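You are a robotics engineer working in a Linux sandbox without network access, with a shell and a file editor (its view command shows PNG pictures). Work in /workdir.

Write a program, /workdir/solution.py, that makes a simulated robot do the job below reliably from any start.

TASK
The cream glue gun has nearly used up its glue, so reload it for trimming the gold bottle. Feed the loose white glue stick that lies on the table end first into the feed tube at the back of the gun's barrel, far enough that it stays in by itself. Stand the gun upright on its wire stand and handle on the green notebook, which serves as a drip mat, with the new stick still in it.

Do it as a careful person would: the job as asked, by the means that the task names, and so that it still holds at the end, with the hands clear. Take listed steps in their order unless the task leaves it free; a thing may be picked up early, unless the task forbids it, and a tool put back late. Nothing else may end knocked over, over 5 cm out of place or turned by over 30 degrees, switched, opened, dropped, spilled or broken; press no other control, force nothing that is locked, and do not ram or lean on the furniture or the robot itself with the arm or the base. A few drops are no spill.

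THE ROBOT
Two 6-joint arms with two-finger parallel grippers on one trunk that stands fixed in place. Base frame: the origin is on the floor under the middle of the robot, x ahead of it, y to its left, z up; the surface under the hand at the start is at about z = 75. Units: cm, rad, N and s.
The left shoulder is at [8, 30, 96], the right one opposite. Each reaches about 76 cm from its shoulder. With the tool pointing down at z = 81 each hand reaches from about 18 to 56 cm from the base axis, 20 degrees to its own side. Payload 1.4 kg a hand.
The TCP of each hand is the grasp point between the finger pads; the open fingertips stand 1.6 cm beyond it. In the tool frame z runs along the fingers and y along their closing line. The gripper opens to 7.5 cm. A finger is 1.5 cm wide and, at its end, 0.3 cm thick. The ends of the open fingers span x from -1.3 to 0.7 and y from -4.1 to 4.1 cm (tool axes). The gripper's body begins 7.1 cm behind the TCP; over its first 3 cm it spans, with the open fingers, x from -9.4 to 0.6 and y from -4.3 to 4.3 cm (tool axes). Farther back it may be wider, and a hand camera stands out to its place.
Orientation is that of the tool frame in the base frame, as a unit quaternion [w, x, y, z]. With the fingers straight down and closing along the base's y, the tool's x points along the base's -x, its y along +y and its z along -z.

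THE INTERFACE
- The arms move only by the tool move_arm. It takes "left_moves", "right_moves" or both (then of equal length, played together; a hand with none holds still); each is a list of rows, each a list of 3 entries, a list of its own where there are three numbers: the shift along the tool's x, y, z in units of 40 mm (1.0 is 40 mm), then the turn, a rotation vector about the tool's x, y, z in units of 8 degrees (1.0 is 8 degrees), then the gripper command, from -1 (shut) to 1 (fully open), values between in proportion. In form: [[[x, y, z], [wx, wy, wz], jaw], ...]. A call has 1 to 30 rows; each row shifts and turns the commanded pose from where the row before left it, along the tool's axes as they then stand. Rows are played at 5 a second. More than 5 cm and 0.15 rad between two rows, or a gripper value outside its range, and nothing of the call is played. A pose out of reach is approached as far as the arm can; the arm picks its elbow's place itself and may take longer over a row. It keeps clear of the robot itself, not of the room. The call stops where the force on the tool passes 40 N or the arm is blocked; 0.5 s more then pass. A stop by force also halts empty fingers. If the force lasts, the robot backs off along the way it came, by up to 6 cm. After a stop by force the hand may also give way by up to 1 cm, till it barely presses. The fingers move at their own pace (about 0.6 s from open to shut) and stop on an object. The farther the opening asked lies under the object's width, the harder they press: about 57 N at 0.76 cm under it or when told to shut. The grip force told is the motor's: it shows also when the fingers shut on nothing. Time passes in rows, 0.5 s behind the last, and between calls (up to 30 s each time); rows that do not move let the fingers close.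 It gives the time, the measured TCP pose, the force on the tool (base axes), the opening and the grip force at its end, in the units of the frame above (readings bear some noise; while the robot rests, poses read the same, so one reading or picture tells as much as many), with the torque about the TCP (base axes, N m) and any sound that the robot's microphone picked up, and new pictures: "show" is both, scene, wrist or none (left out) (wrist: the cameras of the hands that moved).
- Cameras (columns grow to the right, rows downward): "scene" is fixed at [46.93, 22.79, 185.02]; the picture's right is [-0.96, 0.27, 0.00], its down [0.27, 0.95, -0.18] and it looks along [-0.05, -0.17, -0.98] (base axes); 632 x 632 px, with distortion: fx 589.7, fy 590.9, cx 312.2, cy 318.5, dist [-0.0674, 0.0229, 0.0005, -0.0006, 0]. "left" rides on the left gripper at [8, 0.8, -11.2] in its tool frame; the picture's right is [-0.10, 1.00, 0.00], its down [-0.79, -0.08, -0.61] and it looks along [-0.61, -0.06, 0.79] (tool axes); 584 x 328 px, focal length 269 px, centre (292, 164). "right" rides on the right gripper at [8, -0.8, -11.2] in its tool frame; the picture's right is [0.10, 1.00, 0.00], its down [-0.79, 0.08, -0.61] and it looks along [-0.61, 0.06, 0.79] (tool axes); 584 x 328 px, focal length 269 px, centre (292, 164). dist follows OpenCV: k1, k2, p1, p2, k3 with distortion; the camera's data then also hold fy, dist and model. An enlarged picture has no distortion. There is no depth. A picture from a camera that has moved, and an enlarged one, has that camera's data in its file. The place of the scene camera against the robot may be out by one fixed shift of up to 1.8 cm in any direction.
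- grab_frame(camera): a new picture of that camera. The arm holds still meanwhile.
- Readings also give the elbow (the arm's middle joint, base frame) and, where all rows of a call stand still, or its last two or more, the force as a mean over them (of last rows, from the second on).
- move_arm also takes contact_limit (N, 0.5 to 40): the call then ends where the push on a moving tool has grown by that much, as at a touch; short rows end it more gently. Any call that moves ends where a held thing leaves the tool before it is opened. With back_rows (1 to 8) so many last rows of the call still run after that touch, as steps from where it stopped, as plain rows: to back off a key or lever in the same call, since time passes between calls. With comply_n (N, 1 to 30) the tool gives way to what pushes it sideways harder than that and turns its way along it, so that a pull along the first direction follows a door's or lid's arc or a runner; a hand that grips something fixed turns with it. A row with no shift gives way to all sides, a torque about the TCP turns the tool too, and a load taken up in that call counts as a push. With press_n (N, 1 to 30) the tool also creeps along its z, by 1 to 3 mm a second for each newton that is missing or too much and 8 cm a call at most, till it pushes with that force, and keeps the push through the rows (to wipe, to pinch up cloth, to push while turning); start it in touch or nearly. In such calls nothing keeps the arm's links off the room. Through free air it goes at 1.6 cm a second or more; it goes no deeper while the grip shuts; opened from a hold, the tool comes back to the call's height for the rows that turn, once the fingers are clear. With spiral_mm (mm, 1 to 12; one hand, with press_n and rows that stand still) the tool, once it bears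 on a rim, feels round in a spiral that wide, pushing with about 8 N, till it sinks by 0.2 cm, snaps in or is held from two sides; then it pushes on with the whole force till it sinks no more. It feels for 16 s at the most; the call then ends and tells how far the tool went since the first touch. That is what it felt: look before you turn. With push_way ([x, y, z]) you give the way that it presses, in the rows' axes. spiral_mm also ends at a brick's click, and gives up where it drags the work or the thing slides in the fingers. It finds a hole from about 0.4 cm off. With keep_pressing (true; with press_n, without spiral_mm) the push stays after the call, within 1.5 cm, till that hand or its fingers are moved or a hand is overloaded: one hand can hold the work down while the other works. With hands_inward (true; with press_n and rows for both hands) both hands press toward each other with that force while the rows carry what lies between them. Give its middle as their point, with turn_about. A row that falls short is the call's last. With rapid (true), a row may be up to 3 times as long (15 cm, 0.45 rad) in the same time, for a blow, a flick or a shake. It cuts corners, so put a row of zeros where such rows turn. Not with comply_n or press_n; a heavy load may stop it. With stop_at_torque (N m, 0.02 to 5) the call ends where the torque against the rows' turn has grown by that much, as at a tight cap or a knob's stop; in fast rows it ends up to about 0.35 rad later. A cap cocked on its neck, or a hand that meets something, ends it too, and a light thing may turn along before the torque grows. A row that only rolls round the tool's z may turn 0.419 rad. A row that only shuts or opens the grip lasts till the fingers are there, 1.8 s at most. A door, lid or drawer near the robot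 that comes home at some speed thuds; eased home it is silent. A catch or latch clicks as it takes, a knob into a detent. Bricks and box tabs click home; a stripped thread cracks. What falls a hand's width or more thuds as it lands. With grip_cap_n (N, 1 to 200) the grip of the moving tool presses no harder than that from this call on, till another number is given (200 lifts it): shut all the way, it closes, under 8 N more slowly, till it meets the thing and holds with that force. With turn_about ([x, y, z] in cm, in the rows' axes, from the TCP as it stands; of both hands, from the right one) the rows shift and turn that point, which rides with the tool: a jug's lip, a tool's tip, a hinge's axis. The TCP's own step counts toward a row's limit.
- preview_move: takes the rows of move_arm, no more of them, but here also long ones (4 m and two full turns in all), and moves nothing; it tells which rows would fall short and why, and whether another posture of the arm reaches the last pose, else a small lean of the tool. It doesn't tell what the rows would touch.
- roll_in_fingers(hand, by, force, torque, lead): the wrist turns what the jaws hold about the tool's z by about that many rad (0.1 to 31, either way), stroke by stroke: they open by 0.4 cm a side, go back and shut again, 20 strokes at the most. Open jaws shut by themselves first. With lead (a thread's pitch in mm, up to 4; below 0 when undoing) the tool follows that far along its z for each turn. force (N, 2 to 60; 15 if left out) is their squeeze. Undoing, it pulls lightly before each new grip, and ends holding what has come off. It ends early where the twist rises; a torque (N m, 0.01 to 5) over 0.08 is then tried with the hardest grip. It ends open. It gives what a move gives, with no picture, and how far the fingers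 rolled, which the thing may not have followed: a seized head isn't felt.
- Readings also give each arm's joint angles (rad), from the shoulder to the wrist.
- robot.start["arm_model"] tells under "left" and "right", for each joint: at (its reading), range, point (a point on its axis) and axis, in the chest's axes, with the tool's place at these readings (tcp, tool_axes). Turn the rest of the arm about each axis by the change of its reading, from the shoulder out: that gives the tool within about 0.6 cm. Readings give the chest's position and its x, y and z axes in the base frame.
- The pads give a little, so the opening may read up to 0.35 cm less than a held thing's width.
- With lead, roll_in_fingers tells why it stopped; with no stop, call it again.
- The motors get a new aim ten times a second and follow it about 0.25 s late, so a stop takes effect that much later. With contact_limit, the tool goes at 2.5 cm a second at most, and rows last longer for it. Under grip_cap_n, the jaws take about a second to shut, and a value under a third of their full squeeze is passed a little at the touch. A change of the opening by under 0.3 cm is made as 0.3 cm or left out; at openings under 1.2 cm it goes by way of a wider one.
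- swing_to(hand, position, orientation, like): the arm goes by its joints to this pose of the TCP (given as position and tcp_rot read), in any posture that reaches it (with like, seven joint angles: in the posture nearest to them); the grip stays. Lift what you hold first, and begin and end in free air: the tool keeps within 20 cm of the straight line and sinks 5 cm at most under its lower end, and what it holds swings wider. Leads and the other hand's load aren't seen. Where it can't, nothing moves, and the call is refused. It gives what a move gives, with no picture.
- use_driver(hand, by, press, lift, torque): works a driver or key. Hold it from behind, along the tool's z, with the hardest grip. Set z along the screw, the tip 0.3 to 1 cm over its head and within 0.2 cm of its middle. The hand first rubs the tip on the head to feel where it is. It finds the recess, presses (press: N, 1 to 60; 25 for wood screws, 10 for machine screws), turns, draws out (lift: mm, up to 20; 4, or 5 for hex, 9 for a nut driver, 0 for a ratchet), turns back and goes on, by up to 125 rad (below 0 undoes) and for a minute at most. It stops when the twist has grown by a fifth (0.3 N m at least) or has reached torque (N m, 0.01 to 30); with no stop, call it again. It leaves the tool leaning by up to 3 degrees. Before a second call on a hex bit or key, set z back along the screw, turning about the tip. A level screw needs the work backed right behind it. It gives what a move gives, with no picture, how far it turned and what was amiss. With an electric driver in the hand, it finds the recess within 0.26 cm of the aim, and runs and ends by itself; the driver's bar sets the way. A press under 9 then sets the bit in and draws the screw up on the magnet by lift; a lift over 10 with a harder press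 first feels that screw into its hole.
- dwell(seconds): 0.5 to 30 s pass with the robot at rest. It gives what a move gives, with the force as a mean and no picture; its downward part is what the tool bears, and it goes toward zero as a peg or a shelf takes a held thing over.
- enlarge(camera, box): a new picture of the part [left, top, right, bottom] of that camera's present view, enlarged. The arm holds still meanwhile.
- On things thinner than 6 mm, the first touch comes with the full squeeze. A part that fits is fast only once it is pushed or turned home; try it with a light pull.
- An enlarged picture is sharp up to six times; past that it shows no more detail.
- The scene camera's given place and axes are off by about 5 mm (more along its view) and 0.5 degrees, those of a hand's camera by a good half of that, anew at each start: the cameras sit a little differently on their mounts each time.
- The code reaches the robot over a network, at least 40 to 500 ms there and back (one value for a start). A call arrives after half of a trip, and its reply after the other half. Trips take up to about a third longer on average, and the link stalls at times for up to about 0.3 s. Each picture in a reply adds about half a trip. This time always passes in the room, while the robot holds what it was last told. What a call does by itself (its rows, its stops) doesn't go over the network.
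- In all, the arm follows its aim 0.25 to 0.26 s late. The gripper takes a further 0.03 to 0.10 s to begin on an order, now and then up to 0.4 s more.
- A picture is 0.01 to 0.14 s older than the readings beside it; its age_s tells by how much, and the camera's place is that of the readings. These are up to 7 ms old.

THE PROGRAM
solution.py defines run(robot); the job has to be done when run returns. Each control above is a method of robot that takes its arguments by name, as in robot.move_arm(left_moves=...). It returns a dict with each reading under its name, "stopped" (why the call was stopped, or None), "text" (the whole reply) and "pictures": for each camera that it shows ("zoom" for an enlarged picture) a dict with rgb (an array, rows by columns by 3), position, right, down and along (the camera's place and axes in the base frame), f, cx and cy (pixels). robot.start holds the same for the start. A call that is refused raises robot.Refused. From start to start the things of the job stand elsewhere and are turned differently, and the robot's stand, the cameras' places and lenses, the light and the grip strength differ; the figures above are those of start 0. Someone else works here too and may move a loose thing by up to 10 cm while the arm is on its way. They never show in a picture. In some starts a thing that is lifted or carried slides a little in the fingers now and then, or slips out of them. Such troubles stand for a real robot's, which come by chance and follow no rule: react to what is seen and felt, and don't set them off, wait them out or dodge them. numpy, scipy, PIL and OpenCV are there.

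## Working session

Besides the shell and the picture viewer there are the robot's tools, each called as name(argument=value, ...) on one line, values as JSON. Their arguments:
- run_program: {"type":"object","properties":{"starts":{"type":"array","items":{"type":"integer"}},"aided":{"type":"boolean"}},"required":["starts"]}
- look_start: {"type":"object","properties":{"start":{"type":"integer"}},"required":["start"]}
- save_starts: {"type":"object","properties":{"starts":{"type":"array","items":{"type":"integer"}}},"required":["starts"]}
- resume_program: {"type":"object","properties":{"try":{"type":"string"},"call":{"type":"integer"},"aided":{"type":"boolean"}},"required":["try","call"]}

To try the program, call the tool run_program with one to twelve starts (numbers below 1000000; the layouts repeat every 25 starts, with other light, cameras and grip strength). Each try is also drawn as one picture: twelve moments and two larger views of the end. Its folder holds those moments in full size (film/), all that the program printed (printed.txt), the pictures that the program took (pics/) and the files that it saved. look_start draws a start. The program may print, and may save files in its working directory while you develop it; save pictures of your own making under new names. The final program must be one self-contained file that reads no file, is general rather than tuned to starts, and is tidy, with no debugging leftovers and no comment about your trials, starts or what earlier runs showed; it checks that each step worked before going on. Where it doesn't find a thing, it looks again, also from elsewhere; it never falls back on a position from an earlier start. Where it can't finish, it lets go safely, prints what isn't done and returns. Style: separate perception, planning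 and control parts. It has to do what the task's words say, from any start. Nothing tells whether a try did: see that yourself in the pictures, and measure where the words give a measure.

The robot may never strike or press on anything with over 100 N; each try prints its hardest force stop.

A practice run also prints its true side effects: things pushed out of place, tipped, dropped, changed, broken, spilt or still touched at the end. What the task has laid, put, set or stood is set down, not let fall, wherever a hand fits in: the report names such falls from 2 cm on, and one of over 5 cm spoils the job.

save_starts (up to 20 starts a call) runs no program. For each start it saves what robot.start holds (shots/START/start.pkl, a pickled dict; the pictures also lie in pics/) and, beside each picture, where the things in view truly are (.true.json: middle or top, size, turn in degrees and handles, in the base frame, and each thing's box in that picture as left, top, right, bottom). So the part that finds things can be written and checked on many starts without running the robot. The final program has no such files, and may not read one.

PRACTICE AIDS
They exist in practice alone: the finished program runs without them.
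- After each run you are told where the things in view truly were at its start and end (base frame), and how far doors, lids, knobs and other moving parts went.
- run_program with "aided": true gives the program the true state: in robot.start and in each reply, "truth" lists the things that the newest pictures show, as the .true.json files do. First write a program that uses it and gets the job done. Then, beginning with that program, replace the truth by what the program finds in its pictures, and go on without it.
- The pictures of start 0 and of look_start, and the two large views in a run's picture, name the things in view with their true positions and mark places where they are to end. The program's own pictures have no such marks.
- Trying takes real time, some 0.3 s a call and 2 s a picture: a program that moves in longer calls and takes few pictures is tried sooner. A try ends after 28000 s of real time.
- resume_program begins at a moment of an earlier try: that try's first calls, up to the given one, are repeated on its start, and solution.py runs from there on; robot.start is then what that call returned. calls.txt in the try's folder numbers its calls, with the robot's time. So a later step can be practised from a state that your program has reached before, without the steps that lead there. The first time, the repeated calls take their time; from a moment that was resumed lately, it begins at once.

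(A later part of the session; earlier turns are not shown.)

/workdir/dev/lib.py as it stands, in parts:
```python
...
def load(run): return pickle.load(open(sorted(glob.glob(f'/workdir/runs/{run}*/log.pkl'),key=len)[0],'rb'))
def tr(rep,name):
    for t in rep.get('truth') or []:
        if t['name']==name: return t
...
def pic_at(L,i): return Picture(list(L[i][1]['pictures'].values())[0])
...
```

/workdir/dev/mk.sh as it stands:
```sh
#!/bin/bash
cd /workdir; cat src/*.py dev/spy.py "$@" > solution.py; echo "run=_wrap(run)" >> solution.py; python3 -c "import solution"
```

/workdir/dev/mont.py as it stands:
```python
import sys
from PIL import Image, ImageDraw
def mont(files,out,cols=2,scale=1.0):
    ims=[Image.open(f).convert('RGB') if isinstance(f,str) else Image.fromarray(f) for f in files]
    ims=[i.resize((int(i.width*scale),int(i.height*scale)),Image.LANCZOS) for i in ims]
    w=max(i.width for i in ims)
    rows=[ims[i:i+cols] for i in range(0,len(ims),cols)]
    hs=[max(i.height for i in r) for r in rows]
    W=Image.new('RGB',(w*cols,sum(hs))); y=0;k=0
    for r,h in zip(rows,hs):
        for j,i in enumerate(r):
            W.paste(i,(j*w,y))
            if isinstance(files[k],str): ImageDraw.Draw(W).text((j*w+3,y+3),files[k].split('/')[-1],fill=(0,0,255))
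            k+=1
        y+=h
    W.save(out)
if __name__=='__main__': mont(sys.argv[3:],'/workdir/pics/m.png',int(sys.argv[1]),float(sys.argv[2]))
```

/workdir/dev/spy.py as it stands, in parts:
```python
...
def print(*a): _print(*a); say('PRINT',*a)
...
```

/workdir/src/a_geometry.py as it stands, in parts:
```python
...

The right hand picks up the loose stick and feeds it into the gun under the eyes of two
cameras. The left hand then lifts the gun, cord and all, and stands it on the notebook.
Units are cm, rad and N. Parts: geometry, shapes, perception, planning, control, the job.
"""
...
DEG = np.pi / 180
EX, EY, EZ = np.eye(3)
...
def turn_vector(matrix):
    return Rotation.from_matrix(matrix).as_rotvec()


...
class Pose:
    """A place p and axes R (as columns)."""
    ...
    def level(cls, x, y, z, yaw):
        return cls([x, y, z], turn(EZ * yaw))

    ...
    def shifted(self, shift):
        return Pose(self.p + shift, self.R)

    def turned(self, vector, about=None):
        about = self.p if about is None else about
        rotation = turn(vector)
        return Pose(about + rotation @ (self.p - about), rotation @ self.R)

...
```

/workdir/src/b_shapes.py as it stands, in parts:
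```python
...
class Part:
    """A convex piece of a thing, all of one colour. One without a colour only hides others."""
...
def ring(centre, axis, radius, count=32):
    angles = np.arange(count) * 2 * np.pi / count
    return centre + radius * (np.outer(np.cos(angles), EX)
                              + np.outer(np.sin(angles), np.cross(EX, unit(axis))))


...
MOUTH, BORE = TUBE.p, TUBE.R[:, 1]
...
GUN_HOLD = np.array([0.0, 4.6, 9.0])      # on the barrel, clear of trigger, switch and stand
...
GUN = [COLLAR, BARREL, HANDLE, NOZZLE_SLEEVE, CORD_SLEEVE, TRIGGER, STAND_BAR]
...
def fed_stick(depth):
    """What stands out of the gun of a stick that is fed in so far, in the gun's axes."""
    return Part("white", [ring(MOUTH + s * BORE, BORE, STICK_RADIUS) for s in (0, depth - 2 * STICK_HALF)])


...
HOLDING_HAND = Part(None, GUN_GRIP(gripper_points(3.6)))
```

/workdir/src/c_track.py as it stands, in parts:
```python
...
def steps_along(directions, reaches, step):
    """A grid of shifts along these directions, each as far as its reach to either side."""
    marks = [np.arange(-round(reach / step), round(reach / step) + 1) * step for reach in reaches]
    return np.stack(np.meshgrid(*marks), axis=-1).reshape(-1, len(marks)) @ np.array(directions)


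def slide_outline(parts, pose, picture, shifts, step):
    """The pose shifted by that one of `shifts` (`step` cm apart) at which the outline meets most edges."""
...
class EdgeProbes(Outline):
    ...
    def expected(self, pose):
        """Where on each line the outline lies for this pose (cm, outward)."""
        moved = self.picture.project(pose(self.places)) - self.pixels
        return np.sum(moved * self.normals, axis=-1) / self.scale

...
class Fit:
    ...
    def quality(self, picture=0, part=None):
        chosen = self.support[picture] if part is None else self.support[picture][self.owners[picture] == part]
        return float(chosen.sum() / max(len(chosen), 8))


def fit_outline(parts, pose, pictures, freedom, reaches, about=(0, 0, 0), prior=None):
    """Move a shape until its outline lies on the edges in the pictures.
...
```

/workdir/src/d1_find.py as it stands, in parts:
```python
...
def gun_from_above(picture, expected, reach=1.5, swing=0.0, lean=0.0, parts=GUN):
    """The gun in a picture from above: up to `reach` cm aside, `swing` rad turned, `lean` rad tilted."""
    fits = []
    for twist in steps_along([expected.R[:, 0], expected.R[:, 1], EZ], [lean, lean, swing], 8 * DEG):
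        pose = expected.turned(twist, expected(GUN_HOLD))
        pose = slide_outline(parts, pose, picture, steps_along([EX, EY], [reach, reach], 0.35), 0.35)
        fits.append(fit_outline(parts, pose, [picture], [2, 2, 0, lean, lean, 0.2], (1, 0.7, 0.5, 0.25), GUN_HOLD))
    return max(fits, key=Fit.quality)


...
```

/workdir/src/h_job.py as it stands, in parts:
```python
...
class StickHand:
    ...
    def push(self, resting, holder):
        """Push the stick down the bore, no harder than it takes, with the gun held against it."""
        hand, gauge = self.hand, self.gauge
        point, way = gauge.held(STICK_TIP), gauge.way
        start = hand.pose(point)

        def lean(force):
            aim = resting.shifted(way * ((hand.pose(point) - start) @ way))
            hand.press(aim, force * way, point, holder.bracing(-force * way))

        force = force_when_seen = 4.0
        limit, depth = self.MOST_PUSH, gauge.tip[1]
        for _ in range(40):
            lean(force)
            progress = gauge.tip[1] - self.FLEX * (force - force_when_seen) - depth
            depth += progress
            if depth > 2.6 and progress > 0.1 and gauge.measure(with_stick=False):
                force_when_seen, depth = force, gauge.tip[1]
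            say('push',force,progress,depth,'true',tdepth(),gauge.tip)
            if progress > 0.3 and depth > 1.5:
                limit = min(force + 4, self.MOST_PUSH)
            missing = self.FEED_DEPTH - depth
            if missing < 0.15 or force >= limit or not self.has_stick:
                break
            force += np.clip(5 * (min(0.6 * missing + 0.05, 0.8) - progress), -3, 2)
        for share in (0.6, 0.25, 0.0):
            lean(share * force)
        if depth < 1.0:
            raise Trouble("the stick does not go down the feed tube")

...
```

```bash
cd /workdir/dev; cat >> lib.py <<'E'
def true_gun(r):
    g,tb,ws=(tr(r,k) for k in('glue gun','glue gun feed tube','wire stand'))
    if not(g and tb and ws): return None
    W=np.array([g['centre'],g['handles'][0],tb['top'],ws['pivot'],ws['handles'][0]])
    M=np.array([[0,-7.3,81.4],[0,-13.4,79.2],[0,-6.2,84.9],[0,-.6,78.7],[0,-.9,75.2]])-[0,-9.63,75]
    R=Rotation.align_vectors(W-W.mean(0),M-M.mean(0))[0].as_matrix()
    return Pose(W.mean(0)-R@M.mean(0),R)
def lines(run,key):
    import re
    d=sorted(glob.glob(f'/workdir/runs/{run}*'),key=len)[0]
    return [(int(re.match(r'\[(\d+)\]',l).group(1)),l.strip()) for l in open(d+'/log.txt') if key in l]
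E
cat > t41.py <<'E'
from lib import *
from multiprocessing import Pool
import os
def gfa(picture, expected, reach, swing, lean, parts, zf):
    fits = []
    for twist in steps_along([expected.R[:, 0], expected.R[:, 1], EZ], [lean, lean, swing], 8 * DEG):
        pose = expected.turned(twist, expected(GUN_HOLD))
        pose = slide_outline(parts, pose, picture, steps_along([EX, EY], [reach, reach], 0.35), 0.35)
        fits.append(fit_outline(parts, pose, [picture], [2, 2, zf, lean, lean, 0.2], (1, 0.7, 0.5, 0.25), GUN_HOLD))
    return max(fits, key=Fit.quality)
def one(run):
    L=load(run); out=[]
    first=(lines(run,'stick_depth') or [(9999,0)])[0][0]
    for i,l in sorted(lines(run,'gun_at')[:2]+lines(run,'held_gun')):
        g=true_gun(L[i][1])
        if g is None: continue
        pic=pic_at(L,i); held='held' in l; s=f'{run} {i} {"H" if held else "F"}{"L" if i>first else " "}'
        for zf,col in ((0,'white'),(0,None),(1.5,'white'),(1.5,None)):
            st=fed_stick(3.9); st.colour=col
            parts=GUN+([st] if i>first else [])+([HOLDING_HAND] if held else [])
            f=gfa(pic,g if held else Pose.level(*g.p,g.yaw),3 if held else 2,0 if held else 8*DEG,3.9*DEG*held,parts,zf)
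            e=turn_vector(g.R.T@f.pose.R)/DEG
            s+=f' | {f.quality():.2f} {f.quality(part=0):.2f} z{(f.pose(GUN_HOLD)-g(GUN_HOLD))[2]:+.1f} {e[0]:+.1f} {e[1]:+.1f}'
        out.append(s)
    return out
if __name__=='__main__':
    runs=[os.path.basename(d) for d in sorted(glob.glob('../runs/015*'))]
    for o in Pool(8).map(one,runs): print('\n'.join(o))
E
nproc; time python3 t41.py
```

```text
2
015_start1 5 F  | 0.50 0.92 z+0.0 -0.0 -0.0 | 0.50 0.92 z+0.0 -0.0 -0.0 | 0.53 0.91 z+0.8 -0.0 -0.0 | 0.53 0.91 z+0.8 -0.0 -0.0
015_start1 20 H  | 0.76 0.94 z+0.0 -0.9 -0.2 | 0.76 0.94 z+0.0 -0.9 -0.2 | 0.76 0.94 z-0.1 -0.9 -0.1 | 0.76 0.94 z-0.1 -0.9 -0.1
015_start1 23 H  | 0.79 0.91 z+0.0 -1.0 -0.4 | 0.79 0.91 z+0.0 -1.0 -0.4 | 0.80 0.93 z-0.2 -1.1 -0.3 | 0.80 0.93 z-0.2 -1.1 -0.3
015_start1 76 H  | 0.66 0.71 z-0.0 -1.0 +0.2 | 0.66 0.71 z-0.0 -1.0 +0.2 | 0.66 0.71 z-0.0 -1.0 +0.2 | 0.66 0.71 z-0.0 -1.0 +0.2
015_start1 85 HL | 0.61 0.99 z-0.0 -0.8 +0.5 | 0.70 0.99 z-0.0 -0.8 -0.1 | 0.61 0.98 z-0.1 -0.8 +0.5 | 0.70 0.99 z+0.3 -0.7 -0.2
015_start1 87 HL | 0.63 0.99 z-0.0 -0.8 +1.2 | 0.72 0.99 z-0.0 -0.8 +1.0 | 0.63 0.98 z-0.1 -0.8 +1.2 | 0.72 0.99 z+0.5 -0.7 +0.9
015_start1 96 HL | 0.62 0.98 z-0.0 -0.9 +0.6 | 0.74 0.99 z-0.0 -0.9 +0.5 | 0.62 0.99 z+0.2 -0.8 +0.6 | 0.75 0.99 z+0.5 -0.8 +0.4
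015_start1 104 FL | 0.47 0.90 z+0.0 +0.1 +0.4 | 0.55 0.85 z+0.0 +0.1 +0.4 | 0.47 0.88 z+0.2 +0.1 +0.4 | 0.56 0.84 z+0.3 +0.1 +0.4
015_start10 5 F  | 0.75 0.96 z-0.0 -0.0 +0.0 | 0.75 0.96 z-0.0 -0.0 +0.0 | 0.75 0.97 z-0.1 -0.0 +0.0 | 0.75 0.97 z-0.1 -0.0 +0.0
015_start10 19 H  | 0.89 0.99 z+0.0 -0.2 +0.2 | 0.89 0.99 z+0.0 -0.2 +0.2 | 0.89 0.99 z+0.0 -0.2 +0.2 | 0.89 0.99 z+0.0 -0.2 +0.2
015_start10 22 H  | 0.89 0.99 z+0.0 -0.4 +0.3 | 0.89 0.99 z+0.0 -0.4 +0.3 | 0.89 0.99 z-0.0 -0.4 +0.3 | 0.89 0.99 z-0.0 -0.4 +0.3
015_start10 89 H  | 0.80 0.74 z+0.0 -0.4 +0.4 | 0.80 0.74 z+0.0 -0.4 +0.4 | 0.80 0.74 z-0.2 -0.4 +0.4 | 0.80 0.74 z-0.2 -0.4 +0.4
015_start10 99 HL | 0.71 0.89 z+0.0 -0.2 -0.3 | 0.76 0.94 z+0.0 -0.2 +0.2 | 0.72 0.90 z+0.6 -0.2 -0.3 | 0.78 0.92 z+0.4 -0.2 -0.1
015_start10 101 HL | 0.71 0.93 z-0.0 -0.1 -0.7 | 0.76 0.99 z-0.0 -0.2 -0.3 | 0.73 0.97 z+1.2 +0.5 -0.9 | 0.78 0.98 z+0.5 -0.1 -0.5
015_start10 110 HL | 0.73 0.93 z+0.0 -0.0 -0.5 | 0.81 0.98 z+0.0 -0.2 -0.1 | 0.76 0.95 z+0.8 +0.1 -0.6 | 0.83 0.95 z+0.5 -0.0 -0.5
015_start10 118 FL | 0.66 0.98 z-0.0 -0.0 +0.2 | 0.73 0.99 z-0.0 -0.0 +0.2 | 0.66 0.98 z+0.1 -0.0 +0.2 | 0.74 0.99 z+0.2 -0.0 +0.2
015_start11 5 F  | 0.55 0.94 z+0.0 +0.0 +0.0 | 0.55 0.94 z+0.0 +0.0 +0.0 | 0.65 0.92 z+1.4 +0.0 +0.0 | 0.65 0.92 z+1.4 +0.0 +0.0
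015_start11 18 H  | 0.85 0.95 z+0.0 +0.1 +1.3 | 0.85 0.95 z+0.0 +0.1 +1.3 | 0.87 0.98 z+1.2 +0.4 +1.2 | 0.87 0.98 z+1.2 +0.4 +1.2
015_start11 21 H  | 0.83 0.96 z+0.0 +0.0 +1.7 | 0.83 0.96 z+0.0 +0.0 +1.7 | 0.84 0.97 z+1.1 +0.2 +1.6 | 0.84 0.97 z+1.1 +0.2 +1.6
015_start11 75 H  | 0.69 0.74 z-0.0 +0.0 +1.0 | 0.69 0.74 z-0.0 +0.0 +1.0 | 0.70 0.75 z+1.2 +0.3 +1.0 | 0.70 0.75 z+1.2 +0.3 +1.0
015_start11 84 HL | 0.58 0.88 z-0.0 -1.2 -0.2 | 0.77 0.94 z-0.0 -1.1 -1.0 | 0.63 0.92 z+2.3 -0.3 +0.0 | 0.78 0.92 z+1.1 -0.7 -0.6
015_start11 86 HL | 0.45 0.95 z+0.0 -1.2 +0.1 | 0.67 0.96 z-0.0 -1.2 -0.0 | 0.49 0.98 z+2.0 -0.5 +0.1 | 0.69 0.97 z+0.8 -0.9 +0.1
015_start11 96 HL | 0.38 0.37 z+0.0 -1.3 +2.7 | 0.65 0.97 z-0.0 -1.3 -0.9 | 0.38 0.43 z+0.0 -1.4 +2.8 | 0.65 0.98 z+0.7 -1.1 -0.9
015_start11 104 FL | 0.44 0.30 z-0.0 -0.3 +0.2 | 0.52 0.28 z-0.0 -0.3 +0.2 | 0.51 0.83 z+1.7 -0.3 +0.2 | 0.61 0.84 z+1.6 -0.3 +0.2
015_start12 5 F  | 0.69 0.93 z+0.0 -0.0 +0.0 | 0.69 0.93 z+0.0 -0.0 +0.0 | 0.71 0.92 z+0.4 -0.0 +0.0 | 0.71 0.92 z+0.4 -0.0 +0.0
015_start12 19 H  | 0.86 0.99 z+0.0 -0.4 +0.7 | 0.86 0.99 z+0.0 -0.4 +0.7 | 0.86 0.99 z+0.4 -0.3 +0.7 | 0.86 0.99 z+0.4 -0.3 +0.7
015_start12 22 H  | 0.88 0.97 z+0.0 -0.4 +0.1 | 0.88 0.97 z+0.0 -0.4 +0.1 | 0.88 0.97 z+0.3 -0.3 +0.2 | 0.88 0.97 z+0.3 -0.3 +0.2
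015_start12 24 H  | 0.86 0.99 z+0.0 -0.5 +0.4 | 0.86 0.99 z+0.0 -0.5 +0.4 | 0.86 0.99 z+0.4 -0.4 +0.5 | 0.86 0.99 z+0.4 -0.4 +0.5
015_start12 78 H  | 0.59 0.76 z-0.0 -0.5 +0.5 | 0.59 0.76 z-0.0 -0.5 +0.5 | 0.59 0.76 z+0.1 -0.5 +0.5 | 0.59 0.76 z+0.1 -0.5 +0.5
015_start12 88 HL | 0.67 0.92 z+0.0 -0.6 -0.2 | 0.73 0.99 z+0.0 -0.4 +0.2 | 0.66 0.93 z+0.1 -0.5 -0.2 | 0.74 0.98 z+0.4 -0.1 -0.0
015_start12 90 HL | 0.72 0.93 z+0.0 -0.5 +0.4 | 0.82 0.99 z+0.0 -0.3 +0.9 | 0.72 0.93 z+0.0 -0.5 +0.4 | 0.83 0.99 z+0.5 -0.0 +0.7
015_start12 99 HL | 0.57 0.96 z+0.0 -0.4 +1.0 | 0.79 0.98 z+0.0 -0.4 +0.6 | 0.57 0.96 z-0.1 -0.5 +1.0 | 0.79 0.99 z+0.2 -0.3 +0.5
015_start12 107 FL | 0.66 0.85 z+0.0 +0.0 -0.1 | 0.70 0.91 z+0.0 +0.0 -0.1 | 0.68 0.92 z+0.6 +0.0 -0.1 | 0.74 0.93 z+0.7 +0.0 -0.1
015_start3 5 F  | 0.54 0.98 z-0.0 -0.0 -0.0 | 0.54 0.98 z-0.0 -0.0 -0.0 | 0.57 0.97 z-0.8 -0.0 +0.0 | 0.57 0.97 z-0.8 -0.0 +0.0
015_start3 18 H  | 0.75 0.98 z+0.0 -0.0 -0.3 | 0.75 0.98 z+0.0 -0.0 -0.3 | 0.74 0.99 z-0.8 -0.4 +0.0 | 0.74 0.99 z-0.8 -0.4 +0.0
015_start3 21 H  | 0.74 0.98 z+0.0 -0.1 +0.1 | 0.74 0.98 z+0.0 -0.1 +0.1 | 0.74 0.98 z-0.6 -0.3 +0.4 | 0.74 0.98 z-0.6 -0.3 +0.4
015_start3 72 H  | 0.63 0.74 z-0.0 -0.2 -0.7 | 0.63 0.74 z-0.0 -0.2 -0.7 | 0.63 0.74 z-0.4 -0.4 -0.6 | 0.63 0.74 z-0.4 -0.4 -0.6
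015_start3 81 HL | 0.67 0.93 z-0.0 -0.0 -0.6 | 0.73 0.94 z-0.0 +0.0 -0.7 | 0.68 0.94 z-0.6 -0.2 -0.5 | 0.74 0.94 z-0.6 -0.2 -0.6
015_start3 83 HL | 0.63 0.98 z-0.0 -0.3 -0.7 | 0.69 0.98 z-0.0 -0.2 -0.7 | 0.64 0.98 z-0.5 -0.5 -0.5 | 0.69 0.98 z-0.1 -0.2 -0.7
015_start3 92 HL | 0.59 0.91 z+0.0 -0.1 -0.3 | 0.64 0.93 z+0.0 -0.0 -0.1 | 0.59 0.91 z-0.2 -0.2 -0.3 | 0.64 0.93 z-0.2 -0.1 -0.1
015_start3 100 FL | 0.56 0.95 z+0.0 +0.1 -0.1 | 0.61 0.95 z+0.0 +0.1 -0.1 | 0.59 0.94 z-0.8 +0.1 -0.1 | 0.64 0.94 z-0.7 +0.1 -0.1
015_start8 5 F  | 0.59 0.86 z+0.0 -0.0 +0.0 | 0.59 0.86 z+0.0 -0.0 +0.0 | 0.68 0.82 z+1.0 -0.0 +0.0 | 0.68 0.82 z+1.0 -0.0 +0.0
015_start8 18 H  | 0.86 0.96 z+0.0 -0.3 +0.4 | 0.86 0.96 z+0.0 -0.3 +0.4 | 0.87 0.96 z+0.4 -0.2 +0.5 | 0.87 0.96 z+0.4 -0.2 +0.5
015_start8 21 H  | 0.87 0.96 z+0.0 -0.4 +0.9 | 0.87 0.96 z+0.0 -0.4 +0.9 | 0.87 0.96 z+0.5 -0.3 +1.0 | 0.87 0.96 z+0.5 -0.3 +1.0
015_start8 74 H  | 0.66 0.68 z+0.0 -0.3 +0.8 | 0.66 0.68 z+0.0 -0.3 +0.8 | 0.66 0.68 z+0.4 -0.2 +0.8 | 0.66 0.68 z+0.4 -0.2 +0.8
015_start8 84 HL | 0.79 0.94 z+0.0 -0.6 -0.3 | 0.82 0.99 z+0.0 -0.6 +0.1 | 0.81 0.92 z+1.0 -0.0 -0.3 | 0.85 0.98 z+0.7 -0.3 +0.4
015_start8 86 HL | 0.79 0.90 z+0.0 -0.4 -0.1 | 0.84 0.93 z+0.0 -0.4 +0.5 | 0.80 0.88 z+0.7 +0.1 -0.1 | 0.85 0.92 z+0.6 -0.2 +0.8
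015_start8 95 HL | 0.77 0.96 z-0.0 -0.4 -0.5 | 0.83 0.99 z-0.0 -0.4 +0.1 | 0.78 0.93 z+0.6 +0.0 -0.5 | 0.82 0.99 z+0.5 -0.2 +0.3
015_start8 103 FL | 0.63 0.55 z+0.0 +0.1 +0.1 | 0.63 0.45 z+0.0 +0.1 +0.1 | 0.69 0.80 z+1.0 +0.1 +0.1 | 0.69 0.80 z+0.9 +0.1 +0.1
015_start9 5 F  | 0.62 0.90 z+0.0 -0.0 -0.0 | 0.62 0.90 z+0.0 -0.0 -0.0 | 0.64 0.89 z+0.4 -0.0 -0.0 | 0.64 0.89 z+0.4 -0.0 -0.0
015_start9 18 H  | 0.85 0.95 z+0.0 -0.2 -0.7 | 0.85 0.95 z+0.0 -0.2 -0.7 | 0.85 0.95 z-0.1 -0.3 -0.7 | 0.85 0.95 z-0.1 -0.3 -0.7
015_start9 21 H  | 0.74 0.95 z-0.0 -0.3 -1.1 | 0.74 0.95 z-0.0 -0.3 -1.1 | 0.74 0.96 z-0.6 -0.4 -0.9 | 0.74 0.96 z-0.6 -0.4 -0.9
015_start9 23 H  | 0.85 0.92 z+0.0 -0.5 -0.0 | 0.85 0.92 z+0.0 -0.5 -0.0 | 0.86 0.92 z+0.3 -0.5 -0.1 | 0.86 0.92 z+0.3 -0.5 -0.1
015_start9 78 H  | 0.68 0.70 z+0.0 -0.5 -0.5 | 0.68 0.70 z+0.0 -0.5 -0.5 | 0.68 0.71 z+0.5 -0.4 -0.6 | 0.68 0.71 z+0.5 -0.4 -0.6
015_start9 88 HL | 0.50 0.84 z+0.0 -0.4 +0.7 | 0.50 0.92 z+0.0 -0.4 +0.6 | 0.54 0.81 z+1.4 -0.1 +0.7 | 0.50 0.86 z+0.1 -0.4 +0.7
015_start9 90 HL | 0.49 0.98 z+0.0 -1.0 +0.5 | 0.58 0.98 z+0.0 -1.0 +0.3 | 0.54 0.96 z+2.1 -0.4 +0.6 | 0.58 0.98 z+0.2 -1.0 +0.3
015_start9 99 HL | 0.50 0.98 z-0.0 -1.1 +0.6 | 0.57 0.98 z-0.0 -1.1 +0.2 | 0.53 0.98 z+2.0 -0.4 +0.6 | 0.57 0.99 z+0.2 -1.0 +0.2
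015_start9 107 FL | 0.53 0.96 z+0.0 +0.0 +0.0 | 0.60 0.91 z+0.0 +0.0 +0.0 | 0.53 0.85 z+0.4 +0.0 +0.0 | 0.60 0.87 z+0.1 +0.0 +0.0
real	0m15.709s
user	0m26.406s
sys	0m4.005s
```

```bash
cd /workdir; python3 - <<'E'
import re
def sub(f,a,b):
    s=open(f).read()
    if b in s and a not in s: print('already',f); return
    assert s.count(a)==1,(f,a,s.count(a)); open(f,'w').write(s.replace(a,b))
sub('src/d1_find.py','''    """The gun in a picture from above: up to `reach` cm aside, `swing` rad turned, `lean` rad tilted."""
''','''    """The gun in a picture from above: up to `reach` cm aside, `swing` rad turned, `lean` rad tilted.

    It may look a little larger or smaller than expected, but is given at the expected height.
    """
''')
sub('src/d1_find.py','''[2, 2, 0, lean, lean, 0.2], (1, 0.7, 0.5, 0.25), GUN_HOLD))
    return max(fits, key=Fit.quality)
''','''[2, 2, 1.5, lean, lean, 0.2], (1, 0.7, 0.5, 0.25), GUN_HOLD))
    fit = max(fits, key=Fit.quality)
    sight = fit.pose(GUN_HOLD) - picture.pose.p
    fit.pose = fit.pose.shifted(sight / sight[2] * (expected(GUN_HOLD) - fit.pose(GUN_HOLD))[2])
    return fit
''')
sub('src/b_shapes.py','''    return Part("white", [ring(MOUTH + s * BORE''','''    return Part(None, [ring(MOUTH + s * BORE''')
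sub('src/h_job.py','''        for share in (0.6, 0.25, 0.0):''','''        for share in (0.35, 0.0):''')
sub('src/h_job.py','''            if missing < 0.15 or force >= limit or not self.has_stick:''','''            home = missing < 0.15 or (missing < 0.35 and progress < 0.08)
            if home or force >= limit or not self.has_stick:''')
sub('src/a_geometry.py','''The right hand picks up the loose stick and feeds it into the gun under the eyes of two
cameras. The left hand then lifts the gun, cord and all, and stands it on the notebook.
''','''The left hand holds the standing gun, while the right one picks up the loose stick and feeds it
in under the eyes of two cameras. The left hand then lifts the gun and stands it on the notebook.
''')
E
cat > dev/sub.py <<'E'
def sub(f,a,b):
    f='/workdir/src/'+f; s=open(f).read()
    if b in s and a not in s: print('already',f); return
    assert s.count(a)==1,(f,a,s.count(a)); open(f,'w').write(s.replace(a,b))
E
dev/mk.sh dev/none.py
```

```text
(no output)
```

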